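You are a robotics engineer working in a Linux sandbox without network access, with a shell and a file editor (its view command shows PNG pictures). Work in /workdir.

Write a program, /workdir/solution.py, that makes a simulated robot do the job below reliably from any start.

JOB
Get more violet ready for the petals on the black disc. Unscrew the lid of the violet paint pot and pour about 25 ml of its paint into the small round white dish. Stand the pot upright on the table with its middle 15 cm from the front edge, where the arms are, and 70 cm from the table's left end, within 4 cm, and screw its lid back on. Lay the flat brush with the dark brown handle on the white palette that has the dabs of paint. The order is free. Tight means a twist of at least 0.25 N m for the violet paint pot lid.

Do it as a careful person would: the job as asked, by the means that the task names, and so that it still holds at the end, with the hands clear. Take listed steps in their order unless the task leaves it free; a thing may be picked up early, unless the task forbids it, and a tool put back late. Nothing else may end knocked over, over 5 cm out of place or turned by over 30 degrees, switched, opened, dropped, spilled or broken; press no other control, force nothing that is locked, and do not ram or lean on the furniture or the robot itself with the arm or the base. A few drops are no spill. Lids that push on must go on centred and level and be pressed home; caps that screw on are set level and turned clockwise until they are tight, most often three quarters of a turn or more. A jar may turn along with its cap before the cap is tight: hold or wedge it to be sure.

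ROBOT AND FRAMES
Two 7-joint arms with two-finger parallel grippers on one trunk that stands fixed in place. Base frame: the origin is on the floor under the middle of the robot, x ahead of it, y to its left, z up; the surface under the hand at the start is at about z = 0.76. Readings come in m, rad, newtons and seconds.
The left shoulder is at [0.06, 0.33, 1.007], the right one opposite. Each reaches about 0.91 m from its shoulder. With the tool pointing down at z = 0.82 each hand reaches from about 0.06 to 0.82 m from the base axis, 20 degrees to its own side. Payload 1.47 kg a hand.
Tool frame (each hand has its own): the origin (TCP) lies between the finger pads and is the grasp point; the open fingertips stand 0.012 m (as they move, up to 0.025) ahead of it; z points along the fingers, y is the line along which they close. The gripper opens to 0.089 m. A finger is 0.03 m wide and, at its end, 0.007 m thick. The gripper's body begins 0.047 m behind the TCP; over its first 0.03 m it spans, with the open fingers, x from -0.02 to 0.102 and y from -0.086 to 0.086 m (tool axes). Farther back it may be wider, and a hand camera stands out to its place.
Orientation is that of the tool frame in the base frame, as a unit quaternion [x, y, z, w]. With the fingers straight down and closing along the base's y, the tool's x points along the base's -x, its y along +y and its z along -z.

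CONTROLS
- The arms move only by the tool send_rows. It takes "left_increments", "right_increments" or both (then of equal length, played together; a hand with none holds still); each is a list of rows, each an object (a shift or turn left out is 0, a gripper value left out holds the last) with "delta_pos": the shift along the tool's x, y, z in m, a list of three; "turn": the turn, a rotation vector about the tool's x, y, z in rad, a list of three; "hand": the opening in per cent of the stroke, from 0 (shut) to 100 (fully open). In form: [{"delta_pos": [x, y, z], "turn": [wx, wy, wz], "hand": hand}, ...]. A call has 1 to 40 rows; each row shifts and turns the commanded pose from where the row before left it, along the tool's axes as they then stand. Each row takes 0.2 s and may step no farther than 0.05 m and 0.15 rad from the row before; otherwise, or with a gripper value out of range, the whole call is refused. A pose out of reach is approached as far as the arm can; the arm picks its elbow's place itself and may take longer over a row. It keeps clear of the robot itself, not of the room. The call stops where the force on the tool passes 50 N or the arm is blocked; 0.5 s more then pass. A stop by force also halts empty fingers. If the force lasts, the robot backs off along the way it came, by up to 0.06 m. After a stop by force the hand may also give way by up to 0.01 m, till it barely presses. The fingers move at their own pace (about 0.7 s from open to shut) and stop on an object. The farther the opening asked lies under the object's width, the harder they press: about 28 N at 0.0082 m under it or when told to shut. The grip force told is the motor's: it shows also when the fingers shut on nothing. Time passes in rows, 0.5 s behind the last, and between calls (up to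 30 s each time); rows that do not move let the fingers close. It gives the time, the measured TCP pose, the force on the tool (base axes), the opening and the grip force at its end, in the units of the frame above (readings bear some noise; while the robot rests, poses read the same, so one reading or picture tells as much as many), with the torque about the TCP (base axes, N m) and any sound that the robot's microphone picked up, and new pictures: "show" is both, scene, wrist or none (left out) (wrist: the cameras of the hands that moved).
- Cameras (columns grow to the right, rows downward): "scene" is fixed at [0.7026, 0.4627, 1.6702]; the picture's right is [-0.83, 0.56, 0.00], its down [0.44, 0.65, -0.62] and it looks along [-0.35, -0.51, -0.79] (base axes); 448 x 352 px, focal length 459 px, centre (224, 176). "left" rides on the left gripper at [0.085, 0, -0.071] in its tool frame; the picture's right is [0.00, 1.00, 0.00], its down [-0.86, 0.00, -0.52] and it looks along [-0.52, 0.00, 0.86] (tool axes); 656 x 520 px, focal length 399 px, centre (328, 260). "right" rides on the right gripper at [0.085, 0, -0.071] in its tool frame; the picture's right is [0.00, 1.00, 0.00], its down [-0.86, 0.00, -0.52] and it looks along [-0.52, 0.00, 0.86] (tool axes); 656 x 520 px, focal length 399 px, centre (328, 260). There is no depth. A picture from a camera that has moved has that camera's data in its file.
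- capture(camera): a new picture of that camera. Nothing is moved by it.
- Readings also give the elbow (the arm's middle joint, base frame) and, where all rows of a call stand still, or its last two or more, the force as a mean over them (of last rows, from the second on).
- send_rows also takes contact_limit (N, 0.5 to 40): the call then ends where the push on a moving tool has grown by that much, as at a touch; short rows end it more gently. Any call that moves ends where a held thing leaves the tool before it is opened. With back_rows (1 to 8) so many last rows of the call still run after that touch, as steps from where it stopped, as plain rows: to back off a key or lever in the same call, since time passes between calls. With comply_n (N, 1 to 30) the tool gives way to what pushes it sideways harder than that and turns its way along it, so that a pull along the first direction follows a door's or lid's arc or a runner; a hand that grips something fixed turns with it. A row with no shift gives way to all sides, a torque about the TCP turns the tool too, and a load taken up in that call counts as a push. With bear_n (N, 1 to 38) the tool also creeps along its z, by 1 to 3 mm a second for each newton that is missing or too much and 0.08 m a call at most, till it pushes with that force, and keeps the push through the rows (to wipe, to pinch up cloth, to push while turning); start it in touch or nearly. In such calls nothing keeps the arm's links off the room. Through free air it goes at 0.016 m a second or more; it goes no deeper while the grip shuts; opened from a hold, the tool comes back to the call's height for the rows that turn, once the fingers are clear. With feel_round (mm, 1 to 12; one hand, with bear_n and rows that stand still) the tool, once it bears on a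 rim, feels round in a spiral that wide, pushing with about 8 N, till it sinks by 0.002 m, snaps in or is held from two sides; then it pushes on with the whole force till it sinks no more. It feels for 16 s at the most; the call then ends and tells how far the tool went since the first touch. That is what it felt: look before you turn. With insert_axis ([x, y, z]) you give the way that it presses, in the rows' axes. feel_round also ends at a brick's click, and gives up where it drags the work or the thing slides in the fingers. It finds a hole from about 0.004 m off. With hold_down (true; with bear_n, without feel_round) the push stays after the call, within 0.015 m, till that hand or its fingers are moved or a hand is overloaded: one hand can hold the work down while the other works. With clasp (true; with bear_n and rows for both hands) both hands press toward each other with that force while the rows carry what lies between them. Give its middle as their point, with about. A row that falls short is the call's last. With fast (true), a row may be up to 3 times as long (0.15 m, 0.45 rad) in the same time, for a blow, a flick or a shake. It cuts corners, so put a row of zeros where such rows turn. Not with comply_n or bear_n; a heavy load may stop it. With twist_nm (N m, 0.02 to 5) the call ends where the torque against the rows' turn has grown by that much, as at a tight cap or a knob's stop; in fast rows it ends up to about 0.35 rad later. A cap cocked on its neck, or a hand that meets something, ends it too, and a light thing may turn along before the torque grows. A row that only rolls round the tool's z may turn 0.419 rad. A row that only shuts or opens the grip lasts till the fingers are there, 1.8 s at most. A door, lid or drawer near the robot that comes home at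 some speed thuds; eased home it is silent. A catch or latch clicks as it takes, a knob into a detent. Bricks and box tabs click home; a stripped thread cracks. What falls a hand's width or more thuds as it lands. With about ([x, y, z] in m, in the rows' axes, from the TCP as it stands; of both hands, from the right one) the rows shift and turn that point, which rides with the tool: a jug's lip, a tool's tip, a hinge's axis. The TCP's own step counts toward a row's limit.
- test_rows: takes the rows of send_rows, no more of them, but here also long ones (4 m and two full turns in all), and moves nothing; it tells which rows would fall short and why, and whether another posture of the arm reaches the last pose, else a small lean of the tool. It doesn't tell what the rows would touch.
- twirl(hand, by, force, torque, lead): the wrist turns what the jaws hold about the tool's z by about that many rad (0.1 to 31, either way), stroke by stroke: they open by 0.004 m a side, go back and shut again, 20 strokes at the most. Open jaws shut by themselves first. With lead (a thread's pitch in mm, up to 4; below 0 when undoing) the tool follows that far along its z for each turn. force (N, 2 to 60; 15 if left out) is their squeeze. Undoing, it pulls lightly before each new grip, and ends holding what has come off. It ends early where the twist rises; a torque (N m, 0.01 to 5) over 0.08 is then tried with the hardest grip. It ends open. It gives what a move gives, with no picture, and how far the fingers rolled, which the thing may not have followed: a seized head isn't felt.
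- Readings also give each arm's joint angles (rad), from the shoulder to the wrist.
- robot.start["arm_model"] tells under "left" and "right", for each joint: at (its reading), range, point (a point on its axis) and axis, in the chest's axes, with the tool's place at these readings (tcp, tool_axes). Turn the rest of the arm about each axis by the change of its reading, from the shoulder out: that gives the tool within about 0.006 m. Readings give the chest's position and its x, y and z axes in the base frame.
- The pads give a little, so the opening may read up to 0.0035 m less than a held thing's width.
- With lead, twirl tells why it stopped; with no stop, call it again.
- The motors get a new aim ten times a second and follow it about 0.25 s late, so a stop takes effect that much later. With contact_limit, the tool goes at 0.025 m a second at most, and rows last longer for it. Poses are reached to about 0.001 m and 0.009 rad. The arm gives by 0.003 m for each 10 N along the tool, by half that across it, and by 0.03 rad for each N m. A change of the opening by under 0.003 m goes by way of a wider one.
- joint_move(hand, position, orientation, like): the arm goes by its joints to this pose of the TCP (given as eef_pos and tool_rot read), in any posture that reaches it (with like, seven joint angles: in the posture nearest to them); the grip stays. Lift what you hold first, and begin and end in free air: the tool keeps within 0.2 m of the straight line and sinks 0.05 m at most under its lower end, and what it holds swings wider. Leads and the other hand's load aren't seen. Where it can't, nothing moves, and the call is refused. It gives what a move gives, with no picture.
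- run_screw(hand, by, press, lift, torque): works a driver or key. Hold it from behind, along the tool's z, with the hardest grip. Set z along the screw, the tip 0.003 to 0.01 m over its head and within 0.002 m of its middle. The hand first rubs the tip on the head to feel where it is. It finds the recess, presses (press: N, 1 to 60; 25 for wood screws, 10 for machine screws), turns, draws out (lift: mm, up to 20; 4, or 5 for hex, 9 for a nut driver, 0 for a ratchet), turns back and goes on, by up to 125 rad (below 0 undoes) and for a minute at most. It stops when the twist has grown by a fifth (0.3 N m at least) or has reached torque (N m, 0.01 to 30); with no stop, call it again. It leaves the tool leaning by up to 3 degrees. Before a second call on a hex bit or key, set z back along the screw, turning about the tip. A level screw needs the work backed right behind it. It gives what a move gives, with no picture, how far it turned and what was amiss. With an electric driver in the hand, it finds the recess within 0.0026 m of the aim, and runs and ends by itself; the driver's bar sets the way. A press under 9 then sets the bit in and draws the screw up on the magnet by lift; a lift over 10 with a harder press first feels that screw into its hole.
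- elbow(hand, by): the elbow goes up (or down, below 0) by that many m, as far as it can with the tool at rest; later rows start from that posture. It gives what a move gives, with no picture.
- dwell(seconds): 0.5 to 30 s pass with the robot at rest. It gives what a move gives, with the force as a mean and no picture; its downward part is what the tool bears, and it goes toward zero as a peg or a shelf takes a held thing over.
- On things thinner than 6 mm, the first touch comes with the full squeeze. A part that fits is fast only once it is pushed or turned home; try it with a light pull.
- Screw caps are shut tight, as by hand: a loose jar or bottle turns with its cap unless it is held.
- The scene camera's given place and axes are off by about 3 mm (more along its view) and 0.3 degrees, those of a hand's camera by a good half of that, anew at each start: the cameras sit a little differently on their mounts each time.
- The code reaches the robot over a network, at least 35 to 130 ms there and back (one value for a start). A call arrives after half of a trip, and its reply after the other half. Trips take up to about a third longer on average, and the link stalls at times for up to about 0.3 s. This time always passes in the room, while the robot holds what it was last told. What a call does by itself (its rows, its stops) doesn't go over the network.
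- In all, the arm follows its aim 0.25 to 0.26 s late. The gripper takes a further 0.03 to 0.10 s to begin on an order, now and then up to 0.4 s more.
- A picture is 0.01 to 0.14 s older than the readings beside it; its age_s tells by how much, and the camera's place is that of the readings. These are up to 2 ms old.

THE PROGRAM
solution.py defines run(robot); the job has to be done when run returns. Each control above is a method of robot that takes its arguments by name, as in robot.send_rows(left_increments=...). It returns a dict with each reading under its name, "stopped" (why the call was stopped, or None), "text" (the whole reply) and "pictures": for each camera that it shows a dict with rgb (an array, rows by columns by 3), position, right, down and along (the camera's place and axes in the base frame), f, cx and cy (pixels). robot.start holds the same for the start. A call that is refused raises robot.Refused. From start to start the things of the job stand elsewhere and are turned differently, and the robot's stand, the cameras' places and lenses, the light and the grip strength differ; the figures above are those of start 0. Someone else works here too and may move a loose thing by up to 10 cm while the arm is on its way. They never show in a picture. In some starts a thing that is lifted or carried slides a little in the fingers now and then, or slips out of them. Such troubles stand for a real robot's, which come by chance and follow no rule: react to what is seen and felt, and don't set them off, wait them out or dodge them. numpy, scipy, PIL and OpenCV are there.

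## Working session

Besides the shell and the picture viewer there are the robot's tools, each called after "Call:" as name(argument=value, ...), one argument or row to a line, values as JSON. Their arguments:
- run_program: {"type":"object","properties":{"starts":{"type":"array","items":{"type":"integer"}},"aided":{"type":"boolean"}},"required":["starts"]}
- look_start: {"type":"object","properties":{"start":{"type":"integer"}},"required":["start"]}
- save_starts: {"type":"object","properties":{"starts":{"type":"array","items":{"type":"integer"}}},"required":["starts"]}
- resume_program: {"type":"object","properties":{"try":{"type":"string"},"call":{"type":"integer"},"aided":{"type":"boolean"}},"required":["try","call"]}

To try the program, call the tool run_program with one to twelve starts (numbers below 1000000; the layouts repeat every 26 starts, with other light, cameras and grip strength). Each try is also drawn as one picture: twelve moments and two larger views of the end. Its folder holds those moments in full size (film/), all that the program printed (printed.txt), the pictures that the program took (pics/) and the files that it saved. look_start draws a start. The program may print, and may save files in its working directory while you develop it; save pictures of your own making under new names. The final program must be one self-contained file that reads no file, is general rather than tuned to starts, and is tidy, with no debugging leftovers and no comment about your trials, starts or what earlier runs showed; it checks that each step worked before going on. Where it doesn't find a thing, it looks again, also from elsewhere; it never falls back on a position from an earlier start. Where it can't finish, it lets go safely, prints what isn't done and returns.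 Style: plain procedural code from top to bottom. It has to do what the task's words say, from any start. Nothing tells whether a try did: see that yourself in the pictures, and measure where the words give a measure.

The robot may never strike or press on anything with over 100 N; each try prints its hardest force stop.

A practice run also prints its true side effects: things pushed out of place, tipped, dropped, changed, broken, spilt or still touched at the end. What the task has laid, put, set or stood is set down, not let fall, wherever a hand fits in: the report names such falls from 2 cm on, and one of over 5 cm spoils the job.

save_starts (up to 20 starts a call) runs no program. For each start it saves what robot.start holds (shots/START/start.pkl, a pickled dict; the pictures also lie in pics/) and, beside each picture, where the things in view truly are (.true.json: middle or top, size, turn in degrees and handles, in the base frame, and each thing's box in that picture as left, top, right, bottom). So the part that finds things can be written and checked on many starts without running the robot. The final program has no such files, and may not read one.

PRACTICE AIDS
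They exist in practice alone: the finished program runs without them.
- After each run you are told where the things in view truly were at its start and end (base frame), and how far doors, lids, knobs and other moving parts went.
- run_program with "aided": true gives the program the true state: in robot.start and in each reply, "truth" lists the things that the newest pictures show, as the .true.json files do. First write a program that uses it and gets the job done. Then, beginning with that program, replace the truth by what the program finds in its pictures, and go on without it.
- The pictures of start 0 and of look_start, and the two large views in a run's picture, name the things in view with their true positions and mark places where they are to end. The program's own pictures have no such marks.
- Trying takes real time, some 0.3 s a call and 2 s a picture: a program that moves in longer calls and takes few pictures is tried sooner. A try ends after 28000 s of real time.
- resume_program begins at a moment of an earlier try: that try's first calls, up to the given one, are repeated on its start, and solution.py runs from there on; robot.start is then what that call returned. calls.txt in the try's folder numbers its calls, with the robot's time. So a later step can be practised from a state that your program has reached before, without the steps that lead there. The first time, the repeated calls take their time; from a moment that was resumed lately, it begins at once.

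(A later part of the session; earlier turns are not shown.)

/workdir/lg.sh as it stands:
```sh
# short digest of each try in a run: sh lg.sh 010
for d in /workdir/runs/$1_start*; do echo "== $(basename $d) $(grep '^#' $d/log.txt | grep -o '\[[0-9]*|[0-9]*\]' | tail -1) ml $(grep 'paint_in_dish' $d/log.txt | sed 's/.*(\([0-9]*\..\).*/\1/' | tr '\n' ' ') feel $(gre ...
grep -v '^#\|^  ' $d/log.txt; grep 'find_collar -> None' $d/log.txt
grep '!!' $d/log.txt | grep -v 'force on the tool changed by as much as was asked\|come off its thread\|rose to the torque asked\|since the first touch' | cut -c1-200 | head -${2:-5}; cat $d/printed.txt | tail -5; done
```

Call:
run_program(
  starts=[85,87,88,92,101,103,104,106,109,122,86,89],
)

```text
start 85: the program ran to its end; ended at 333 s after 122 calls; force stops 0; side effects: none; picture: runs/021_start85/film.png
truly, at the start (base frame, m): violet paint pot middle [0.42, 0.25, 0.795], turned -90.0 degrees; mixing dish middle [0.311, 0.064, 0.774], turned -167.0 degrees; craft table top [0.588, 0.05, 0.76], turned -90.0 degrees; brown flat brush middle [0.69, 0.008, 0.765], turned 121.0 degrees; paint palette middle [0.38, -0.142, 0.765], turned -86.0 degrees; violet paint pot lid middle [0.42, 0.25, 0.827], turned -90.0 degrees; half-painted disc middle [0.646, 0.031, 0.761], turned 12.0 degrees; brown flat brush bristles middle [0.645, 0.082, 0.766], turned to 0.2 degrees (shut 0.0, open 65.0); turntable plate middle [0.6, 0.38, 0.801], turned to -0.0 degrees (shut 0.0, open 360.0); bouquet disc middle [0.69, 0.185, 0.761], turned -90.0 degrees; rinse jar middle [0.67, -0.315, 0.805], turned -90.0 degrees; painting turntable middle [0.6, 0.38, 0.776], turned -90.0 degrees; paint rag middle [0.537, -0.366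, 0.761], its own corners [[0.456, -0.299, 0.761], [0.475, -0.446, 0.763], [0.617, -0.432, 0.767], [0.604, -0.286, 0.762]], 100% lying open; blue round brush middle [0.805, -0.069, 0.764], turned -87.0 degrees
truly, at the end (base frame, m): violet paint pot middle [0.338, 0.147, 0.795], turned -106.0 degrees; mixing dish middle [0.311, 0.064, 0.774], turned -167.0 degrees; craft table top [0.588, 0.05, 0.76], turned -90.0 degrees; brown flat brush middle [0.381, -0.167, 0.766], turned 5.0 degrees; paint palette middle [0.38, -0.142, 0.765], turned -86.0 degrees; brown flat brush bristles middle [0.466, -0.159, 0.767], turned to 0.2 degrees (shut 0.0, open 65.0); violet paint pot lid middle [0.338, 0.147, 0.827], turned -23.0 degrees; turntable plate middle [0.6, 0.38, 0.801], turned to -0.0 degrees (shut 0.0, open 360.0); paint rag middle [0.537, -0.366, 0.761], its own corners [[0.456, -0.299, 0.761], [0.475, -0.446, 0.763], [0.617, -0.432, 0.767], [0.604, -0.286, 0.762]], 100% lying open; yellow wide brush middle [0.56, 0.509, 0.765], turned 3.0 degrees; rinse jar middle [0.67, -0.315, 0.805], turned -90.0 degrees
truly, parts that move: brown flat brush bristles turns from 0 (shut) to 65 (open) degrees: 0.2 at the start, 0.2 to 0.2 on the way, 0.2 at the end; turntable plate turns from 0 (shut) to 360 (open) degrees: -0 at the start, -0 to -0 on the way, -0 at the end; yellow wide brush bristles turns from 0 (shut) to 65 (open) degrees: 0.3 at the start, 0.3 to 0.3 on the way, 0.3 at the end; blue round brush bristles turns from 0 (shut) to 65 (open) degrees: 0.3 at the start, 0.3 to 0.3 on the way, 0.3 at the end

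start 87: the program ran to its end; ended at 318 s after 112 calls; force stops 0; side effects: none; picture: runs/021_start87/film.png
truly, at the start (base frame, m): violet paint pot middle [0.42, 0.25, 0.795], turned -90.0 degrees; mixing dish middle [0.253, -0.045, 0.774], turned 123.0 degrees; craft table top [0.588, 0.05, 0.76], turned -90.0 degrees; brown flat brush middle [0.69, 0.008, 0.765], turned 121.0 degrees; paint palette middle [0.594, -0.147, 0.765], turned -89.0 degrees; violet paint pot lid middle [0.42, 0.25, 0.827], turned -90.0 degrees; turntable plate middle [0.6, 0.38, 0.801], turned to -0.0 degrees (shut 0.0, open 360.0); painting turntable middle [0.6, 0.38, 0.776], turned -90.0 degrees; half-painted disc middle [0.646, 0.031, 0.761], turned 12.0 degrees
truly, at the end (base frame, m): violet paint pot middle [0.341, 0.15, 0.795], turned -103.0 degrees; mixing dish middle [0.253, -0.045, 0.774], turned 123.0 degrees; craft table top [0.588, 0.05, 0.76], turned -90.0 degrees; brown flat brush middle [0.585, -0.164, 0.766], turned 0.0 degrees; paint palette middle [0.594, -0.147, 0.765], turned -89.0 degrees; rinse jar middle [0.67, -0.315, 0.805], turned -90.0 degrees; brown flat brush bristles middle [0.671, -0.164, 0.767], turned to 0.2 degrees (shut 0.0, open 65.0); paint rag middle [0.537, -0.366, 0.761], its own corners [[0.456, -0.299, 0.761], [0.475, -0.446, 0.763], [0.617, -0.432, 0.767], [0.604, -0.286, 0.762]], 100% lying open; violet paint pot lid middle [0.341, 0.15, 0.827], turned -48.0 degrees; turntable plate middle [0.6, 0.38, 0.801], turned to -0.0 degrees (shut 0.0, open 360.0); half-painted disc middle [0.647, 0.032, 0.761], turned 12.0 degrees; blue round brush bristles middle [0.809, -0.154, 0.764], turned to 0.3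 degrees (shut 0.0, open 65.0); blue round brush middle [0.805, -0.069, 0.764], turned -87.0 degrees; blue paint pot lid middle [0.891, -0.09, 0.827], turned -100.0 degrees; black paint pot lid middle [0.915, -0.165, 0.827], turned -93.0 degrees; brush pot middle [0.83, -0.37, 0.807], turned -90.0 degrees
truly, parts that move: turntable plate turns from 0 (shut) to 360 (open) degrees: -0 at the start, -0 to -0 on the way, -0 at the end; yellow wide brush bristles turns from 0 (shut) to 65 (open) degrees: 0.3 at the start, 0.3 to 0.3 on the way, 0.3 at the end; brown flat brush bristles turns from 0 (shut) to 65 (open) degrees: 0.2 at the start, 0.2 to 0.2 on the way, 0.2 at the end; blue round brush bristles turns from 0 (shut) to 65 (open) degrees: 0.3 at the start, 0.3 to 0.3 on the way, 0.3 at the end

start 88: the program ran to its end; ended at 325 s after 112 calls; force stops 0; side effects: none; picture: runs/021_start88/film.png
truly, at the start (base frame, m): violet paint pot middle [0.47, 0.15, 0.795], turned -90.0 degrees; mixing dish middle [0.418, -0.219, 0.774], turned -70.0 degrees; craft table top [0.638, -0.05, 0.76], turned -90.0 degrees; brown flat brush middle [0.74, -0.092, 0.765], turned 121.0 degrees; paint palette middle [0.644, -0.247, 0.765], turned -89.0 degrees; violet paint pot lid middle [0.47, 0.15, 0.827], turned -90.0 degrees; turntable plate middle [0.65, 0.28, 0.801], turned to -0.0 degrees (shut 0.0, open 360.0); painting turntable middle [0.65, 0.28, 0.776], turned -90.0 degrees; yellow wide brush middle [0.61, 0.409, 0.765], turned 3.0 degrees; bouquet disc middle [0.74, 0.085, 0.761], turned -90.0 degrees; brown flat brush bristles middle [0.695, -0.018, 0.766], turned to 0.2 degrees (shut 0.0, open 65.0); paint rag middle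 [0.587, -0.466, 0.761], its own corners [[0.506, -0.399, 0.761], [0.525, -0.546, 0.763], [0.667, -0.532, 0.767], [0.654, -0.386, 0.762]], 100% lying open
truly, at the end (base frame, m): violet paint pot middle [0.387, 0.049, 0.795], turned -101.0 degrees; mixing dish middle [0.418, -0.219, 0.774], turned -70.0 degrees; craft table top [0.638, -0.05, 0.76], turned -90.0 degrees; brown flat brush middle [0.641, -0.264, 0.766], turned 0.0 degrees; paint palette middle [0.645, -0.248, 0.765], turned -89.0 degrees; rinse jar middle [0.72, -0.415, 0.805], turned -90.0 degrees; brown flat brush bristles middle [0.727, -0.263, 0.767], turned to 0.2 degrees (shut 0.0, open 65.0); paint rag middle [0.587, -0.466, 0.761], its own corners [[0.506, -0.399, 0.761], [0.525, -0.546, 0.763], [0.667, -0.532, 0.767], [0.654, -0.386, 0.762]], 100% lying open; half-painted disc middle [0.698, -0.068, 0.761], turned 12.0 degrees; blue round brush middle [0.855, -0.169, 0.764], turned -87.0 degrees; yellow wide brush middle [0.61, 0.409, 0.765], turned 3.0 degrees; blue paint pot lid middle [0.941, -0.19, 0.827], turned -100.0 degrees; old silver disc middle [0.59, 0.53, 0.761], turned -78.0 degrees; black paint pot lid middle [0.965, -0.265, 0.827], turned -93.0 degrees; brush pot middle [0.88, -0.47, 0.807], turned -90.0 degrees
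truly, parts that move: turntable plate turns from 0 (shut) to 360 (open) degrees: -0 at the start, -0 to -0 on the way, -0 at the end; brown flat brush bristles turns from 0 (shut) to 65 (open) degrees: 0.2 at the start, 0.2 to 0.2 on the way, 0.2 at the end; blue round brush bristles turns from 0 (shut) to 65 (open) degrees: 0.3 at the start, 0.3 to 0.3 on the way, 0.3 at the end; yellow wide brush bristles turns from 0 (shut) to 65 (open) degrees: 0.3 at the start, 0.3 to 0.3 on the way, 0.3 at the end

start 92: the program ran to its end; ended at 323 s after 112 calls; force stops 0; side effects: none; picture: runs/021_start92/film.png
truly, at the start (base frame, m): violet paint pot middle [0.47, 0.15, 0.795], turned -90.0 degrees; mixing dish middle [0.439, -0.145, 0.774], turned 133.0 degrees; craft table top [0.638, -0.05, 0.76], turned -90.0 degrees; brown flat brush middle [0.74, -0.092, 0.765], turned 121.0 degrees; paint palette middle [0.644, -0.247, 0.765], turned -89.0 degrees; violet paint pot lid middle [0.47, 0.15, 0.827], turned -90.0 degrees; turntable plate middle [0.65, 0.28, 0.801], turned to -0.0 degrees (shut 0.0, open 360.0); painting turntable middle [0.65, 0.28, 0.776], turned -90.0 degrees; yellow wide brush middle [0.61, 0.409, 0.765], turned 3.0 degrees; paint rag middle [0.587, -0.466, 0.761], its own corners [[0.506, -0.399, 0.761], [0.525, -0.546, 0.763], [0.667, -0.532, 0.767], [0.654, -0.386, 0.762]], 100% lying open; half-painted disc middle [0.696, -0.069, 0.761], turned 12.0 degrees; brown flat brush bristles middle [0.695, -0.018, 0.766], turned to 0.2 degrees (shut 0.0, open 65.0)
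truly, at the end (base frame, m): violet paint pot middle [0.387, 0.05, 0.795], turned -98.0 degrees; mixing dish middle [0.439, -0.145, 0.774], turned 133.0 degrees; craft table top [0.638, -0.05, 0.76], turned -90.0 degrees; brown flat brush middle [0.641, -0.26, 0.766], turned 0.0 degrees; paint palette middle [0.644, -0.247, 0.765], turned -89.0 degrees; rinse jar middle [0.72, -0.415, 0.805], turned -90.0 degrees; brown flat brush bristles middle [0.727, -0.26, 0.767], turned to 0.2 degrees (shut 0.0, open 65.0); paint rag middle [0.587, -0.466, 0.761], its own corners [[0.506, -0.399, 0.761], [0.525, -0.546, 0.763], [0.667, -0.532, 0.767], [0.654, -0.386, 0.762]], 100% lying open; half-painted disc middle [0.698, -0.068, 0.761], turned 12.0 degrees; blue round brush middle [0.855, -0.169, 0.764], turned -87.0 degrees; blue paint pot lid middle [0.941, -0.19, 0.827], turned -100.0 degrees; brush pot middle [0.88, -0.47, 0.807], turned -90.0 degrees
truly, parts that move: turntable plate turns from 0 (shut) to 360 (open) degrees: -0 at the start, -0 to -0 on the way, -0 at the end; brown flat brush bristles turns from 0 (shut) to 65 (open) degrees: 0.2 at the start, 0.2 to 0.2 on the way, 0.2 at the end; blue round brush bristles turns from 0 (shut) to 65 (open) degrees: 0.3 at the start, 0.3 to 0.3 on the way, 0.3 at the end; yellow wide brush bristles turns from 0 (shut) to 65 (open) degrees: 0.3 at the start, 0.3 to 0.3 on the way, 0.3 at the end

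start 101: the program ran to its end; ended at 394 s after 142 calls; force stops 0; side effects: none; picture: runs/021_start101/film.png
truly, at the start (base frame, m): violet paint pot middle [0.47, 0.15, 0.795], turned -90.0 degrees; mixing dish middle [0.394, -0.226, 0.774], turned -139.0 degrees; craft table top [0.638, -0.05, 0.76], turned -90.0 degrees; brown flat brush middle [0.74, -0.092, 0.765], turned 121.0 degrees; paint palette middle [0.644, -0.247, 0.765], turned -89.0 degrees; violet paint pot lid middle [0.47, 0.15, 0.827], turned -90.0 degrees; half-painted disc middle [0.696, -0.069, 0.761], turned 12.0 degrees; brown flat brush bristles middle [0.695, -0.018, 0.766], turned to 0.2 degrees (shut 0.0, open 65.0); paint rag middle [0.587, -0.466, 0.761], its own corners [[0.506, -0.399, 0.761], [0.525, -0.546, 0.763], [0.667, -0.532, 0.767], [0.654, -0.386, 0.762]], 100% lying open; rinse jar middle [0.72, -0.415, 0.805], turned -90.0 degrees; turntable plate middle [0.65, 0.28, 0.801], turned to -0.0 degrees (shut 0.0, open 360.0)
truly, at the end (base frame, m): violet paint pot middle [0.389, 0.048, 0.795], turned 93.0 degrees; mixing dish middle [0.394, -0.226, 0.774], turned -139.0 degrees; craft table top [0.638, -0.05, 0.76], turned -90.0 degrees; brown flat brush middle [0.651, -0.258, 0.766], turned 0.0 degrees; paint palette middle [0.644, -0.247, 0.765], turned -89.0 degrees; rinse jar middle [0.72, -0.415, 0.805], turned -90.0 degrees; brown flat brush bristles middle [0.737, -0.258, 0.767], turned to 0.2 degrees (shut 0.0, open 65.0); paint rag middle [0.587, -0.466, 0.761], its own corners [[0.506, -0.399, 0.761], [0.525, -0.546, 0.763], [0.667, -0.532, 0.767], [0.654, -0.386, 0.762]], 100% lying open; half-painted disc middle [0.697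, -0.068, 0.761], turned 12.0 degrees; blue round brush middle [0.855, -0.169, 0.764], turned -87.0 degrees; old silver disc middle [0.59, 0.53, 0.761], turned -78.0 degrees; blue paint pot lid middle [0.941, -0.19, 0.827], turned -100.0 degrees; brush pot middle [0.88, -0.47, 0.807], turned -90.0 degrees; turntable plate middle [0.65, 0.28, 0.801], turned to -0.0 degrees (shut 0.0, open 360.0)
truly, parts that move: brown flat brush bristles turns from 0 (shut) to 65 (open) degrees: 0.2 at the start, 0.2 to 0.2 on the way, 0.2 at the end; turntable plate turns from 0 (shut) to 360 (open) degrees: -0 at the start, -0 to -0 on the way, -0 at the end; blue round brush bristles turns from 0 (shut) to 65 (open) degrees: 0.3 at the start, 0.3 to 0.3 on the way, 0.3 at the end; yellow wide brush bristles turns from 0 (shut) to 65 (open) degrees: 0.3 at the start, 0.3 to 0.3 on the way, 0.3 at the end

start 103: the program ran to its end; ended at 316 s after 113 calls; force stops 0; side effects: none; picture: runs/021_start103/film.png
truly, at the start (base frame, m): violet paint pot middle [0.42, 0.25, 0.795], turned -90.0 degrees; mixing dish middle [0.56, 0.202, 0.774], turned 4.0 degrees; craft table top [0.588, 0.05, 0.76], turned -90.0 degrees; brown flat brush middle [0.69, 0.008, 0.765], turned 121.0 degrees; paint palette middle [0.594, -0.147, 0.765], turned -89.0 degrees; violet paint pot lid middle [0.42, 0.25, 0.827], turned -90.0 degrees; turntable plate middle [0.6, 0.38, 0.801], turned to -0.0 degrees (shut 0.0, open 360.0); painting turntable middle [0.6, 0.38, 0.776], turned -90.0 degrees; yellow wide brush middle [0.56, 0.509, 0.765], turned 3.0 degrees; yellow wide brush bristles middle [0.653, 0.514, 0.766], turned to 0.3 degrees (shut 0.0, open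 65.0); old silver disc middle [0.54, 0.63, 0.761], turned -78.0 degrees; half-painted disc middle [0.646, 0.031, 0.761], turned 12.0 degrees; brown flat brush bristles middle [0.645, 0.082, 0.766], turned to 0.2 degrees (shut 0.0, open 65.0); bouquet disc middle [0.69, 0.185, 0.761], turned -90.0 degrees; stirring stick middle [0.77, 0.385, 0.761], turned -82.0 degrees
truly, at the end (base frame, m): violet paint pot middle [0.338, 0.15, 0.795], turned -99.0 degrees; mixing dish middle [0.56, 0.202, 0.774], turned 4.0 degrees; craft table top [0.588, 0.05, 0.76], turned -90.0 degrees; brown flat brush middle [0.587, -0.165, 0.766], turned 2.0 degrees; paint palette middle [0.594, -0.147, 0.765], turned -89.0 degrees; rinse jar middle [0.67, -0.315, 0.805], turned -90.0 degrees; brown flat brush bristles middle [0.673, -0.161, 0.767], turned to 0.2 degrees (shut 0.0, open 65.0); paint rag middle [0.537, -0.366, 0.761], its own corners [[0.456, -0.299, 0.761], [0.475, -0.446, 0.763], [0.617, -0.431, 0.767], [0.604, -0.286, 0.762]], 100% lying open; violet paint pot lid middle [0.338, 0.15, 0.827], turned 12.0 degrees; turntable plate middle [0.6, 0.38, 0.801], turned to -0.0 degrees (shut 0.0, open 360.0); half-painted disc middle [0.648, 0.032, 0.761], turned 12.0 degrees; blue round brush bristles middle [0.809, -0.154, 0.764], turned to 0.3 degrees (shut 0.0, open 65.0); blue round brush middle [0.805, -0.068, 0.764], turned -87.0 degrees; blue paint pot lid middle [0.891, -0.09, 0.827], turned -100.0 degrees; brush pot middle [0.83, -0.37, 0.807], turned -90.0 degrees; black paint pot lid middle [0.915, -0.165, 0.827], turned -93.0 degrees
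truly, parts that move: turntable plate turns from 0 (shut) to 360 (open) degrees: -0 at the start, -0 to -0 on the way, -0 at the end; yellow wide brush bristles turns from 0 (shut) to 65 (open) degrees: 0.3 at the start, 0.3 to 0.3 on the way, 0.3 at the end; brown flat brush bristles turns from 0 (shut) to 65 (open) degrees: 0.2 at the start, 0.2 to 0.2 on the way, 0.2 at the end; blue round brush bristles turns from 0 (shut) to 65 (open) degrees: 0.3 at the start, 0.3 to 0.3 on the way, 0.3 at the end; red liner brush bristles turns from 0 (shut) to 65 (open) degrees: 0.8 at the start, 0.8 to 0.8 on the way, 0.8 at the end

start 104: the program ran to its end; ended at 324 s after 112 calls; force stops 0; side effects: none; picture: runs/021_start104/film.png
truly, at the start (base frame, m): violet paint pot middle [0.42, 0.25, 0.795], turned -90.0 degrees; mixing dish middle [0.349, -0.11, 0.774], turned 146.0 degrees; craft table top [0.588, 0.05, 0.76], turned -90.0 degrees; brown flat brush middle [0.69, 0.008, 0.765], turned 121.0 degrees; paint palette middle [0.594, -0.147, 0.765], turned -89.0 degrees; violet paint pot lid middle [0.42, 0.25, 0.827], turned -90.0 degrees; half-painted disc middle [0.646, 0.031, 0.761], turned 12.0 degrees; brown flat brush bristles middle [0.645, 0.082, 0.766], turned to 0.2 degrees (shut 0.0, open 65.0)
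truly, at the end (base frame, m): violet paint pot middle [0.339, 0.146, 0.795], turned -99.0 degrees; mixing dish middle [0.349, -0.11, 0.774], turned 146.0 degrees; craft table top [0.588, 0.05, 0.76], turned -90.0 degrees; brown flat brush middle [0.608, -0.16, 0.766], turned 0.0 degrees; paint palette middle [0.594, -0.147, 0.765], turned -89.0 degrees; rinse jar middle [0.67, -0.315, 0.805], turned -90.0 degrees; brown flat brush bristles middle [0.694, -0.16, 0.767], turned to 0.2 degrees (shut 0.0, open 65.0); paint rag middle [0.537, -0.366, 0.761], its own corners [[0.456, -0.299, 0.761], [0.475, -0.446, 0.763], [0.617, -0.432, 0.767], [0.604, -0.286, 0.762]], 100% lying open; violet paint pot lid middle [0.339, 0.146, 0.827], turned -40.0 degrees; turntable plate middle [0.6, 0.38, 0.801], turned to -0.0 degrees (shut 0.0, open 360.0); half-painted disc middle [0.648, 0.032, 0.761], turned 12.0 degrees; blue round brush bristles middle [0.809, -0.154, 0.764], turned to 0.3 degrees (shut 0.0, open 65.0); blue round brush middle [0.805, -0.069, 0.764], turned -87.0 degrees; painting turntable middle [0.6, 0.38, 0.776], turned -90.0 degrees; blue paint pot lid middle [0.891, -0.09, 0.827], turned -100.0 degrees; brush pot middle [0.83, -0.37, 0.807], turned -90.0 degrees
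truly, parts that move: brown flat brush bristles turns from 0 (shut) to 65 (open) degrees: 0.2 at the start, 0.2 to 0.2 on the way, 0.2 at the end; yellow wide brush bristles turns from 0 (shut) to 65 (open) degrees: 0.3 at the start, 0.3 to 0.3 on the way, 0.3 at the end; blue round brush bristles turns from 0 (shut) to 65 (open) degrees: 0.3 at the start, 0.3 to 0.3 on the way, 0.3 at the end; turntable plate turns from 0 (shut) to 360 (open) degrees: -0 at the start, -0 to -0 on the way, -0 at the end

start 106: the program ran to its end; ended at 308 s after 112 calls; force stops 0; side effects: none; picture: runs/021_start106/film.png
truly, at the start (base frame, m): violet paint pot middle [0.47, 0.15, 0.795], turned -90.0 degrees; mixing dish middle [0.366, -0.247, 0.774], turned 70.0 degrees; craft table top [0.638, -0.05, 0.76], turned -90.0 degrees; brown flat brush middle [0.74, -0.092, 0.765], turned 121.0 degrees; paint palette middle [0.644, -0.247, 0.765], turned -89.0 degrees; violet paint pot lid middle [0.47, 0.15, 0.827], turned -90.0 degrees; turntable plate middle [0.65, 0.28, 0.801], turned to -0.0 degrees (shut 0.0, open 360.0); painting turntable middle [0.65, 0.28, 0.776], turned -90.0 degrees; yellow wide brush middle [0.61, 0.409, 0.765], turned 3.0 degrees
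truly, at the end (base frame, m): violet paint pot middle [0.384, 0.051, 0.795], turned -98.0 degrees; mixing dish middle [0.366, -0.247, 0.774], turned 70.0 degrees; craft table top [0.638, -0.05, 0.76], turned -90.0 degrees; brown flat brush middle [0.657, -0.265, 0.766], turned 0.0 degrees; paint palette middle [0.644, -0.247, 0.765], turned -89.0 degrees; rinse jar middle [0.72, -0.415, 0.805], turned -90.0 degrees; brown flat brush bristles middle [0.743, -0.264, 0.767], turned to 0.2 degrees (shut 0.0, open 65.0); paint rag middle [0.587, -0.466, 0.761], its own corners [[0.506, -0.399, 0.761], [0.525, -0.546, 0.763], [0.667, -0.531, 0.767], [0.654, -0.386, 0.762]], 100% lying open; half-painted disc middle [0.698, -0.068, 0.761], turned 12.0 degrees; blue round brush middle [0.855, -0.168, 0.764], turned -87.0 degrees; brush pot middle [0.88, -0.47, 0.807], turned -90.0 degrees
truly, parts that move: turntable plate turns from 0 (shut) to 360 (open) degrees: -0 at the start, -0 to -0 on the way, -0 at the end; brown flat brush bristles turns from 0 (shut) to 65 (open) degrees: 0.2 at the start, 0.2 to 0.2 on the way, 0.2 at the end; blue round brush bristles turns from 0 (shut) to 65 (open) degrees: 0.3 at the start, 0.3 to 0.3 on the way, 0.3 at the end; yellow wide brush bristles turns from 0 (shut) to 65 (open) degrees: 0.3 at the start, 0.3 to 0.3 on the way, 0.3 at the end

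start 109: the program ran to its end; ended at 342 s after 120 calls; force stops 0; side effects: none; picture: runs/021_start109/film.png
truly, at the start (base frame, m): violet paint pot middle [0.47, 0.2, 0.795], turned -90.0 degrees; mixing dish middle [0.283, 0.065, 0.774], turned -64.0 degrees; craft table top [0.638, 0.0, 0.76], turned -90.0 degrees; brown flat brush middle [0.74, -0.042, 0.765], turned 121.0 degrees; paint palette middle [0.644, -0.197, 0.765], turned -89.0 degrees; violet paint pot lid middle [0.47, 0.2, 0.827], turned -90.0 degrees; turntable plate middle [0.65, 0.33, 0.801], turned to -0.0 degrees (shut 0.0, open 360.0); half-painted disc middle [0.696, -0.019, 0.761], turned 12.0 degrees; brown flat brush bristles middle [0.695, 0.032, 0.766], turned to 0.2 degrees (shut 0.0, open 65.0); painting turntable middle [0.65, 0.33, 0.776], turned -90.0 degrees; paint rag middle [0.587, -0.416, 0.761], its own corners [[0.506, -0.349, 0.761], [0.525, -0.496, 0.763], [0.667, -0.482, 0.767], [0.654, -0.336, 0.762]], 100% lying open; yellow wide brush middle [0.61, 0.459, 0.765], turned 3.0 degrees; rinse jar middle [0.72, -0.365, 0.805], turned -90.0 degrees
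truly, at the end (base frame, m): violet paint pot middle [0.383, 0.099, 0.795], turned -104.0 degrees; mixing dish middle [0.283, 0.065, 0.774], turned -64.0 degrees; craft table top [0.638, 0.0, 0.76], turned -90.0 degrees; brown flat brush middle [0.635, -0.211, 0.766], turned 0.0 degrees; paint palette middle [0.644, -0.197, 0.765], turned -89.0 degrees; brown flat brush bristles middle [0.721, -0.21, 0.767], turned to 0.2 degrees (shut 0.0, open 65.0); rinse jar middle [0.72, -0.365, 0.805], turned -90.0 degrees; paint rag middle [0.587, -0.416, 0.761], its own corners [[0.506, -0.349, 0.761], [0.525, -0.496, 0.763], [0.667, -0.482, 0.767], [0.654, -0.336, 0.762]], 100% lying open; half-painted disc middle [0.697, -0.018, 0.761], turned 12.0 degrees; violet paint pot lid middle [0.383, 0.099, 0.827], turned -53.0 degrees; blue round brush middle [0.855, -0.119, 0.764], turned -87.0 degrees; blue paint pot lid middle [0.941, -0.14, 0.827], turned -100.0 degrees; brush pot middle [0.88, -0.42, 0.807], turned -90.0 degrees
truly, parts that move: turntable plate turns from 0 (shut) to 360 (open) degrees: -0 at the start, -0 to -0 on the way, -0 at the end; brown flat brush bristles turns from 0 (shut) to 65 (open) degrees: 0.2 at the start, 0.2 to 0.2 on the way, 0.2 at the end; blue round brush bristles turns from 0 (shut) to 65 (open) degrees: 0.3 at the start, 0.3 to 0.3 on the way, 0.3 at the end

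start 122: the program ran to its end; ended at 322 s after 112 calls; force stops 0; side effects: none; picture: runs/021_start122/film.png
truly, at the start (base frame, m): violet paint pot middle [0.47, 0.2, 0.795], turned -90.0 degrees; mixing dish middle [0.307, -0.056, 0.774], turned 90.0 degrees; craft table top [0.638, 0.0, 0.76], turned -90.0 degrees; brown flat brush middle [0.74, -0.042, 0.765], turned 121.0 degrees; paint palette middle [0.644, -0.197, 0.765], turned -89.0 degrees; violet paint pot lid middle [0.47, 0.2, 0.827], turned -90.0 degrees; half-painted disc middle [0.696, -0.019, 0.761], turned 12.0 degrees; brown flat brush bristles middle [0.695, 0.032, 0.766], turned to 0.2 degrees (shut 0.0, open 65.0); paint rag middle [0.587, -0.416, 0.761], its own corners [[0.506, -0.349, 0.761], [0.525, -0.496, 0.763], [0.667, -0.481, 0.767], [0.654, -0.336, 0.762]], 100% lying open; rinse jar middle [0.72, -0.365, 0.805], turned -90.0 degrees
truly, at the end (base frame, m): violet paint pot middle [0.386, 0.099, 0.795], turned -96.0 degrees; mixing dish middle [0.307, -0.056, 0.774], turned 90.0 degrees; craft table top [0.638, 0.0, 0.76], turned -90.0 degrees; brown flat brush middle [0.633, -0.209, 0.766], turned 0.0 degrees; paint palette middle [0.645, -0.197, 0.765], turned -89.0 degrees; brown flat brush bristles middle [0.719, -0.209, 0.767], turned to 0.2 degrees (shut 0.0, open 65.0); rinse jar middle [0.72, -0.365, 0.805], turned -90.0 degrees; paint rag middle [0.587, -0.416, 0.761], its own corners [[0.506, -0.349, 0.761], [0.525, -0.496, 0.763], [0.667, -0.481, 0.767], [0.654, -0.336, 0.762]], 100% lying open; half-painted disc middle [0.697, -0.018, 0.761], turned 12.0 degrees; violet paint pot lid middle [0.386, 0.099, 0.827], turned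 -53.0 degrees; blue round brush middle [0.855, -0.118, 0.764], turned -87.0 degrees; yellow wide brush middle [0.61, 0.459, 0.765], turned 3.0 degrees; blue paint pot lid middle [0.941, -0.14, 0.827], turned -100.0 degrees; turntable plate middle [0.65, 0.33, 0.801], turned to -0.0 degrees (shut 0.0, open 360.0); brush pot middle [0.88, -0.42, 0.807], turned -90.0 degrees; black paint pot lid middle [0.965, -0.215, 0.827], turned -93.0 degrees
truly, parts that move: brown flat brush bristles turns from 0 (shut) to 65 (open) degrees: 0.2 at the start, 0.2 to 0.2 on the way, 0.2 at the end; blue round brush bristles turns from 0 (shut) to 65 (open) degrees: 0.3 at the start, 0.3 to 0.3 on the way, 0.3 at the end; turntable plate turns from 0 (shut) to 360 (open) degrees: -0 at the start, -0 to -0 on the way, -0 at the end

start 86: the program ran to its end; ended at 311 s after 112 calls; force stops 0; side effects: none; picture: runs/021_start86/film.png
truly, at the start (base frame, m): violet paint pot middle [0.42, 0.15, 0.795], turned -90.0 degrees; mixing dish middle [0.39, -0.123, 0.774], turned 76.0 degrees; craft table top [0.588, -0.05, 0.76], turned -90.0 degrees; brown flat brush middle [0.69, -0.092, 0.765], turned 121.0 degrees; paint palette middle [0.594, -0.247, 0.765], turned -89.0 degrees; violet paint pot lid middle [0.42, 0.15, 0.827], turned -90.0 degrees; turntable plate middle [0.6, 0.28, 0.801], turned to -0.0 degrees (shut 0.0, open 360.0); painting turntable middle [0.6, 0.28, 0.776], turned -90.0 degrees; yellow wide brush middle [0.56, 0.409, 0.765], turned 3.0 degrees; half-painted disc middle [0.646, -0.069, 0.761], turned 12.0 degrees; paint rag middle [0.537, -0.466, 0.761], its own corners [[0.456, -0.399, 0.761], [0.475, -0.546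, 0.763], [0.617, -0.532, 0.767], [0.604, -0.386, 0.762]], 100% lying open; bouquet disc middle [0.69, 0.085, 0.761], turned -90.0 degrees; brown flat brush bristles middle [0.645, -0.018, 0.766], turned to 0.2 degrees (shut 0.0, open 65.0); yellow wide brush bristles middle [0.653, 0.414, 0.766], turned to 0.3 degrees (shut 0.0, open 65.0); rinse jar middle [0.67, -0.415, 0.805], turned -90.0 degrees
truly, at the end (base frame, m): violet paint pot middle [0.337, 0.049, 0.795], turned -96.0 degrees; mixing dish middle [0.39, -0.123, 0.774], turned 76.0 degrees; craft table top [0.588, -0.05, 0.76], turned -90.0 degrees; brown flat brush middle [0.584, -0.258, 0.766], turned 0.0 degrees; paint palette middle [0.594, -0.247, 0.765], turned -89.0 degrees; brown flat brush bristles middle [0.67, -0.259, 0.767], turned to 0.2 degrees (shut 0.0, open 65.0); rinse jar middle [0.67, -0.415, 0.805], turned -90.0 degrees; paint rag middle [0.537, -0.466, 0.761], its own corners [[0.456, -0.399, 0.761], [0.475, -0.546, 0.763], [0.617, -0.532, 0.767], [0.604, -0.386, 0.762]], 100% lying open; half-painted disc middle [0.649, -0.068, 0.761], turned 12.0 degrees; yellow wide brush middle [0.56, 0.409, 0.765], turned 3.0 degrees; old silver disc middle [0.54, 0.53, 0.761], turned -78.0 degrees; turntable plate middle [0.6, 0.28, 0.801], turned to -0.0 degrees (shut 0.0, open 360.0); blue round brush middle [0.805, -0.169, 0.764], turned -87.0 degrees; blue paint pot lid middle [0.891, -0.19, 0.827], turned -100.0 degrees; black paint pot lid middle [0.915, -0.265, 0.827], turned -93.0 degrees; brush pot middle [0.83, -0.47, 0.807], turned -90.0 degrees
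truly, parts that move: turntable plate turns from 0 (shut) to 360 (open) degrees: -0 at the start, -0 to -0 on the way, -0 at the end; brown flat brush bristles turns from 0 (shut) to 65 (open) degrees: 0.2 at the start, 0.2 to 0.2 on the way, 0.2 at the end; yellow wide brush bristles turns from 0 (shut) to 65 (open) degrees: 0.3 at the start, 0.3 to 0.3 on the way, 0.3 at the end; lamp head turns from -20 (shut) to 50 (open) degrees: 14 at the start, 14 to 14 on the way, 14 at the end; blue round brush bristles turns from 0 (shut) to 65 (open) degrees: 0.3 at the start, 0.3 to 0.3 on the way, 0.3 at the end

start 89: the program ran to its end; ended at 325 s after 113 calls; force stops 0; side effects: none; picture: runs/021_start89/film.png
truly, at the start (base frame, m): violet paint pot middle [0.42, 0.2, 0.795], turned -90.0 degrees; mixing dish middle [0.348, -0.247, 0.774], turned 99.0 degrees; craft table top [0.588, 0.0, 0.76], turned -90.0 degrees; brown flat brush middle [0.69, -0.042, 0.765], turned 121.0 degrees; paint palette middle [0.594, -0.197, 0.765], turned -89.0 degrees; violet paint pot lid middle [0.42, 0.2, 0.827], turned -90.0 degrees; turntable plate middle [0.6, 0.33, 0.801], turned to -0.0 degrees (shut 0.0, open 360.0); painting turntable middle [0.6, 0.33, 0.776], turned -90.0 degrees; half-painted disc middle [0.646, -0.019, 0.761], turned 12.0 degrees; yellow wide brush middle [0.56, 0.459, 0.765], turned 3.0 degrees; brown flat brush bristles middle [0.645, 0.032, 0.766], turned to 0.2 degrees (shut 0.0, open 65.0)
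truly, at the end (base frame, m): violet paint pot middle [0.338, 0.1, 0.795], turned -102.0 degrees; mixing dish middle [0.348, -0.247, 0.774], turned 99.0 degrees; craft table top [0.588, 0.0, 0.76], turned -90.0 degrees; brown flat brush middle [0.588, -0.213, 0.766], turned 2.0 degrees; paint palette middle [0.594, -0.197, 0.765], turned -89.0 degrees; rinse jar middle [0.67, -0.365, 0.805], turned -90.0 degrees; brown flat brush bristles middle [0.675, -0.209, 0.767], turned to 0.2 degrees (shut 0.0, open 65.0); paint rag middle [0.537, -0.416, 0.761], its own corners [[0.456, -0.349, 0.761], [0.475, -0.496, 0.763], [0.617, -0.482, 0.767], [0.604, -0.336, 0.762]], 100% lying open; half-painted disc middle [0.647, -0.019, 0.761], turned 12.0 degrees; yellow wide brush middle [0.56, 0.459, 0.765], turned 3.0 degrees; turntable plate middle [0.6, 0.33, 0.801], turned to -0.0 degrees (shut 0.0, open 360.0); violet paint pot lid middle [0.338, 0.1, 0.827], turned 4.0 degrees; blue round brush middle [0.805, -0.119, 0.764], turned -87.0 degrees; old silver disc middle [0.54, 0.58, 0.761], turned -78.0 degrees; brush pot middle [0.83, -0.42, 0.807], turned -90.0 degrees
truly, parts that move: turntable plate turns from 0 (shut) to 360 (open) degrees: -0 at the start, -0 to -0 on the way, -0 at the end; brown flat brush bristles turns from 0 (shut) to 65 (open) degrees: 0.2 at the start, 0.2 to 0.2 on the way, 0.2 at the end; blue round brush bristles turns from 0 (shut) to 65 (open) degrees: 0.3 at the start, 0.3 to 0.3 on the way, 0.3 at the end
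```

```bash
cd /workdir; sh lg.sh 021 4; for d in runs/021_start*; do echo $d $(grep -o 'q4 [-0-9.]*' $d/log.txt | cut -d' ' -f2 | sort -n | head -1); done
```

```text
== 021_start101 [394|1091] ml 13.5 16.8 28.1  feel [-0.0015, 0.0022, -0.005]   (6.3010 off) (4.6770 tight) down 0.784 0.8389 
#38 [90|155] hand_over<attempt L[0.4727, 0.1514, 0.9654] az-180 q4 2.12 q7 0.42 w0.0 F1 !! stopped in row 11 (left hand): the held thing left the tool; the commanded pose is now the measured one
== 021_start103 [316|955] ml 12.2 22.2 25.0  feel [-0.0011, 0.0012, -0.0045]   (6.6500 off) (4.3630 tight) down 0.7841 0.8399 
#4 [6|7] survey L[0.4109, 0.6887, 1.1043] az71 q4 1.25 q7 3.06 w0.0889 F0 !! left hand out of reach, approached as far as the arm can: row 5 (row 5: joint 1, 7 at its end (1 is at the sho
== 021_start104 [324|1038] ml 14.8 20.3 24.5  feel [-0.0018, 0.0012, -0.0043]   (5.7770 off) (4.7650 tight) down 0.7838 0.8381 
== 021_start106 [308|1006] ml 12.8 17.5 23.7  feel [-0.0015, 0.0002, -0.0046]   (5.4280 off) (4.5200 tight) down 0.7838 0.8407 
== 021_start109 [342|1020] ml 13.7 18.2 24.8  feel [-0.0044, 0.0013, -0.0048]   (5.6030 off) (4.3630 tight) down 0.7841 0.8384 
#38 [90|156] hand_over<attempt L[0.4708, 0.2018, 0.961] az-180 q4 2.20 q7 0.27 w0.0 F1 !! stopped in row 9 (left hand): the held thing left the tool; the commanded pose is now the measured one
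== 021_start122 [322|958] ml 13.0 21.6 24.5  feel [-0.0016, -0.0015, 0.001]   (5.4280 off) (4.5380 tight) down 0.7839 0.8401 
== 021_start85 [333|1021] ml 12.6 18.2 25.2  feel [-0.0015, -0.0006, -0.0041]   (5.7770 off) (4.7820 tight) down 0.7839 0.8413 
#90 [239|843] travel<present L[0.421, 0.2496, 1.0391] az-180 q4 2.20 q7 0.28 w0.0 F1 !! heard: thud stopped in row 15 (left hand): the held thing left the tool; the commanded pose is now the measured 
== 021_start86 [311|991] ml 13.7 20.4 23.3  feel [-0.0008, -0.001, -0.005]   (5.4280 off) (4.5380 tight) down 0.7838 0.8399 
== 021_start87 [318|984] ml 12.6 21.8 26.0  feel [-0.0008, 0.0008, -0.005]   (5.6030 off) (4.7820 tight) down 0.784 0.8404 
== 021_start88 [325|950] ml 13.3 21.6 24.2  feel [0.0013, -0.0017, 0.002]   (5.4280 off) (4.5200 tight) down 0.784 0.841 
== 021_start89 [325|1052] ml 13.6 20.7 24.3  feel [-0.0089, 0.002, 0.0015]   (6.4750 off) (4.3460 tight) down 0.7839 0.8373 
== 021_start92 [323|998] ml 14.0 20.3 25.2  feel [-0.0004, -0.0007, 0.0007]   (5.4280 off) (4.5380 tight) down 0.7839 0.839 
runs/021_start101 0.68
runs/021_start103 0.71
runs/021_start104 0.70
runs/021_start106 0.72
runs/021_start109 0.64
runs/021_start122 0.69
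runs/021_start85 0.65
runs/021_start86 0.98
runs/021_start87 0.70
runs/021_start88 0.70
runs/021_start89 0.93
runs/021_start92 0.67
```

```bash
cd /workdir && grep -n '^#' runs/021_start101/log.txt | sed -n '20,200p' | cut -c1-190 | awk 'NR>=48'
```

```text
111:#67 [155|242] hand_over<attempt R[0.4325, 0.0935, 0.9129] az90 q4 2.31 q7 0.57 w0.0886 F1
112:#68 [159|248] touch<hand_over R[0.4327, 0.1497, 0.9149] az90 q4 2.20 q7 0.61 w0.0886 F1
113:#69 [161|250] grip<hand_over R[0.4318, 0.1494, 0.9146] az90 q4 2.21 q7 0.61 w0.0487 F2
114:#70 [162|253] grip<hand_over L[0.4321, 0.1513, 0.9643] az-180 q4 2.24 q7 0.38 w0.0621 F1
115:#71 [164|254] hand_over<attempt L[0.4321, 0.1518, 0.9658] az-180 q4 2.25 q7 0.38 w0.0621 F1
116:#72 pic left
119:#73 [195|313] twirl<unscrew L[0.4327, 0.1515, 0.9745] az1 q4 2.17 q7 3.00 w0.0431 F2 !! stopped: it has come off its thread and is still held
121:#74 [197|316] clear_neck<lay_lid_aside L[0.4316, 0.1515, 1.0263] az1 q4 2.05 q7 2.96 w0.0431 F1
122:#75 [200|322] lay_lid_aside<open_pot R[0.4584, -0.141, 0.9292] az90 q4 2.34 q7 0.46 w0.0478 F1
123:#76 [208|337] travel<put_down L[0.4699, 0.1505, 0.81] az-180 q4 2.30 q7 0.06 w0.0431 F0
124:#77 [211|341] touch<put_down L[0.4721, 0.1507, 0.784] az-180 q4 2.29 q7 0.00 w0.0431 F1 !! stopped in row 10 (left hand): the force on the tool changed by as much as was asked; the comma
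125:#78 [212|343] grip<put_down L[0.4722, 0.1507, 0.784] az-180 q4 2.29 q7 0.00 w0.0668 F1
126:#79 [214|345] shift<put_down L[0.4714, 0.1499, 0.8537] az-180 q4 2.28 q7 0.18 w0.0668 F1
127:#80 [215|347] rise<travel L[0.4718, 0.1505, 0.9195] az-180 q4 2.20 q7 0.47 w0.0668 F1
128:#81 [218|350] travel<park L[0.342, 0.4199, 1.1009] az150 q4 2.14 q7 -0.05 w0.0668 F1
129:#82 [222|366] poise<pour R[0.3987, -0.2662, 0.8565] az100 q4 2.36 q7 0.26 w0.0478 F1
130:#83 [230|425] travel<poise L[0.3909, -0.138, 1.0233] az-86 q4 1.58 q7 -3.06 w0.0889 F1
131:#84 [233|440] travel<poise L[0.3909, -0.1475, 0.9778] az-90 q4 1.62 q7 -3.05 w0.0889 F1
132:#85 pic left
134:#86 [235|455] tip<pour R[0.4018, -0.2706, 0.8271] az100 q4 2.44 q7 0.32 w0.0478 F2
135:#87 [237|478] tip<pour R[0.4028, -0.2713, 0.824] az100 q4 2.48 q7 0.39 w0.0478 F2
136:#88 [243|561] dwell<pour 
137:#89 [244|580] tip<pour R[0.4023, -0.2694, 0.8299] az100 q4 2.42 q7 0.30 w0.0478 F1
138:#90 [246|598] dwell<pour 
139:#91 [248|613] tip<pour R[0.4016, -0.2648, 0.8564] az100 q4 2.35 q7 0.27 w0.0478 F1
140:#92 pic left
143:#93 [250|638] tip<pour R[0.4019, -0.272, 0.8236] az100 q4 2.47 q7 0.36 w0.0478 F2
144:#94 [252|662] tip<pour R[0.4027, -0.2721, 0.8228] az100 q4 2.50 q7 0.42 w0.0478 F1
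145:#95 [258|748] dwell<pour 
146:#96 [260|766] tip<pour R[0.4026, -0.2709, 0.825] az100 q4 2.45 q7 0.34 w0.0478 F1
147:#97 [262|777] dwell<pour 
148:#98 [264|788] tip<pour R[0.4007, -0.2651, 0.8568] az100 q4 2.36 q7 0.27 w0.0478 F1
149:#99 pic left
152:#100 [266|802] tip<pour R[0.4031, -0.2721, 0.8228] az100 q4 2.48 q7 0.39 w0.0478 F2
153:#101 [268|817] tip<pour R[0.403, -0.2731, 0.8226] az100 q4 2.51 q7 0.47 w0.0478 F1
154:#102 [275|871] dwell<pour 
155:#103 [276|883] tip<pour R[0.4025, -0.2703, 0.825] az100 q4 2.48 q7 0.37 w0.0478 F2
156:#104 [278|893] dwell<pour 
157:#105 [280|902] tip<pour R[0.4018, -0.2651, 0.8562] az100 q4 2.35 q7 0.27 w0.0478 F1
158:#106 pic left
161:#107 [289|934] travel<park L[0.3435, 0.4078, 1.0957] az144 q4 2.09 q7 0.23 w0.0889 F1
162:#108 [291|939] travel<park L[0.343, 0.4212, 1.0993] az150 q4 2.08 q7 0.27 w0.0889 F0
163:#109 [293|948] tip<pour R[0.3973, -0.2447, 0.9292] az100 q4 2.23 q7 0.22 w0.0478 F1
164:#110 [294|950] travel<park L[0.3404, 0.42, 1.0991] az150 q4 2.08 q7 0.29 w0.0889 F0
165:#111 [296|953] shut_pot<attempt R[0.4601, -0.1408, 0.9308] az90 q4 2.34 q7 0.46 w0.0478 F1
166:#112 [300|958] travel<sight L[0.4732, 0.1526, 0.8642] az-180 q4 2.17 q7 1.21 w0.0889 F0
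167:#113 pic left
171:#114 [302|962] take<shut_pot L[0.474, 0.1519, 0.8131] az-180 q4 2.20 q7 1.24 w0.0588 F1
172:#115 pic left
174:#116 [305|967] touch<take L[0.4721, 0.1489, 0.7813] az-180 q4 2.21 q7 1.26 w0.0588 F1 !! stopped in row 11 (left hand): the force on the tool changed by as much as was asked; the command
175:#117 [306|968] shift<take L[0.4729, 0.1494, 0.7845] az-180 q4 2.20 q7 1.26 w0.0588 F1
176:#118 [307|970] grip<take L[0.4725, 0.1491, 0.7845] az-180 q4 2.21 q7 1.26 w0.0432 F1
177:#119 [309|974] rise<travel L[0.4725, 0.1483, 1.021] az-180 q4 1.91 q7 1.14 w0.0432 F2
178:#120 [311|977] travel<present L[0.4313, 0.1531, 1.0406] az-180 q4 1.99 q7 1.19 w0.0432 F1
179:#121 [315|984] present<shut_pot R[0.4325, 0.1478, 0.9138] az90 q4 2.20 q7 0.59 w0.0478 F1
180:#122 pic left
184:#123 [319|992] seat_lid<shut_pot L[0.4353, 0.1482, 0.9882] az-180 q4 2.09 q7 1.22 w0.0432 F0
185:#124 [332|1016] seat_lid<shut_pot L[0.4333, 0.1495, 0.972] az180 q4 2.14 q7 1.20 w0.0432 F3 !! the left tool went since the first touch: [-0.0015, 0.0022, -0.005] stopped in row 3 (left 
186:#125 [359|1052] twirl<tighten L[0.4329, 0.149, 0.9692] az140 q4 2.18 q7 0.38 w0.0645 F1 !! stopped: the twist at the wrist rose to the torque asked for
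188:#126 [360|1054] grip<hand_back L[0.4329, 0.149, 0.9692] az140 q4 2.18 q7 0.38 w0.0645 F1
189:#127 [363|1057] travel<hand_back L[0.4328, 0.1491, 0.9656] az-180 q4 2.20 q7 0.98 w0.0645 F1
190:#128 pic left
193:#129 [365|1061] shift<hand_back L[0.4298, 0.1498, 0.9612] az-180 q4 2.21 q7 0.98 w0.0645 F1
194:#130 [367|1063] grip<hand_back L[0.4298, 0.1493, 0.9615] az-180 q4 2.21 q7 0.98 w0.043 F1
195:#131 [368|1064] grip<withdraw R[0.4324, 0.1472, 0.9117] az90 q4 2.20 q7 0.59 w0.0887 F1
196:#132 [371|1068] withdraw<hand_back R[0.4599, -0.1397, 0.9295] az90 q4 2.34 q7 0.46 w0.0887 F1
198:#133 [374|1072] travel<put_down L[0.3881, 0.0495, 0.8643] az-180 q4 2.30 q7 1.18 w0.043 F1
199:#134 [376|1075] touch<put_down L[0.3867, 0.0499, 0.8389] az-180 q4 2.33 q7 1.20 w0.043 F2 !! stopped in row 9 (left hand): the force on the tool changed by as much as was asked; the comm
200:#135 [377|1076] grip<put_down L[0.3867, 0.0499, 0.8389] az-180 q4 2.33 q7 1.20 w0.0672 F1
201:#136 [379|1078] shift<put_down L[0.3862, 0.05, 0.9101] az-180 q4 2.25 q7 1.14 w0.0672 F1
202:#137 [380|1079] travel<sight L[0.3866, 0.0495, 0.9241] az-180 q4 2.23 q7 1.13 w0.0886 F1
203:#138 pic left
206:#139 [384|1083] travel<park L[0.3422, 0.4207, 1.098] az150 q4 2.11 q7 0.15 w0.0886 F2
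207:#140 [388|1086]  R[0.4194, -0.1798, 1.0504] az90 q4 2.04 q7 1.23 w0.0887 F1
208:#141 [394|1091] travel<overlook R[0.603, -0.2744, 1.0907] az-142 q4 1.71 q7 -0.81 w0.0887 F1
209:#142 pic right
```

```bash
cd /workdir && for d in runs/021_start* runs/018_start* ; do echo $d $(grep 'paint_in_dish' $d/log.txt | sed 's/.*-> //' | tr '\n' ' '); done; grep -n -B12 -A3 'since the first' runs/021_start89/log.txt | cut -c1-420
```

```text
runs/021_start101 (13.5066 False) (16.8343 True) (28.1780 True)
runs/021_start103 (12.2842 False) (22.2251 True) (25.0537 True)
runs/021_start104 (14.8472 False) (20.3138 True) (24.5555 True)
runs/021_start106 (12.8947 False) (17.5388 True) (23.7801 True)
runs/021_start109 (13.7830 False) (18.2739 True) (24.8583 True)
runs/021_start122 (13.0845 False) (21.6725 True) (24.5071 True)
runs/021_start85 (12.6074 False) (18.2833 True) (25.2280 True)
runs/021_start86 (13.7362 False) (20.4949 True) (23.3755 True)
runs/021_start87 (12.6445 False) (21.8668 True) (26.0420 True)
runs/021_start88 (13.3031 False) (21.6482 True) (24.2487 True)
runs/021_start89 (13.6276 False) (20.7820 True) (24.3577 True)
runs/021_start92 (14.0346 False) (20.3116 True) (25.2839 True)
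runs/018_start74 (13.9975 False) (18.4656 True) (26.0380 True)
runs/018_start75 (13.6427 False) (17.3409 True) (25.3006 True)
runs/018_start76 (12.7270 False) (20.4998 True) (24.9734 True)
runs/018_start77 (13.1381 False) (19.1907 True) (23.9333 True)
runs/018_start78 (13.2124 False) (18.8797 True) (24.7712 True)
runs/018_start79 (12.7256 False) (15.8803 True) (26.2823 True)
runs/018_start80
runs/018_start81 (11.9089 False) (19.3226 True) (24.3245 True)
runs/018_start82 (11.8539 False) (15.8367 True) (25.0967 True)
runs/018_start83 (13.2275 False) (19.1610 True) (24.3233 True)
runs/018_start84 (13.1684 False) (17.1779 True) (24.7509 True)
runs/018_start96 (13.9975 False) (22.1759 True) (23.3164 True)
131-#87 pic left
132-  find_lid_top -> [0.4199 0.2016 0.7735]
133-#88 [232|882] touch<take L[0.4203, 0.2016, 0.7811] az180 q4 2.57 q7 0.46 w0.0588 F3 !! stopped in row 11 (left hand): the force on the tool changed by as much as was asked; the commanded pose now l
134-#89 [232|883] shift<take L[0.4203, 0.202, 0.7838] az180 q4 2.57 q7 0.45 w0.0588 F1
135-#90 [234|887] grip<take L[0.4206, 0.2018, 0.7842] az180 q4 2.56 q7 0.46 w0.0431 F2
136-#91 [237|895] travel<present L[0.4202, 0.2006, 1.0409] az180 q4 2.15 q7 0.13 w0.0431 F1
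137-#92 [242|906] present<shut_pot R[0.4214, 0.2006, 0.9139] az90 q4 1.98 q7 0.03 w0.0497 F1
138-#93 pic left
139-  find_collar -> [0.4241 0.202  0.9491]
140-  find_lid_top -> [0.4181 0.2006 1.0292]
141-  held_lid -> [-0.0021 -0.0001  0.0117]
142-#94 [246|919] seat_lid<shut_pot L[0.4234, 0.2022, 0.9896] az-180 q4 2.27 q7 0.15 w0.0431 F1
143:#95 [264|967] seat_lid<shut_pot L[0.4156, 0.2035, 0.9744] az179 q4 2.34 q7 0.13 w0.0431 F11 !! the left tool went since the first touch: [-0.0089, 0.002, 0.0015]
144-#96 [291|1009] twirl<tighten L[0.418, 0.2017, 0.9739] az142 q4 2.32 q7 -0.41 w0.0638 F1 !! stopped: the twist at the wrist rose to the torque asked for
145-  twirl -> (4.3460 the twist at the wrist rose to the torque asked for)
146-#97 [292|1011] grip<hand_back L[0.418, 0.2018, 0.9739] az142 q4 2.32 q7 -0.41 w0.0638 F1
```

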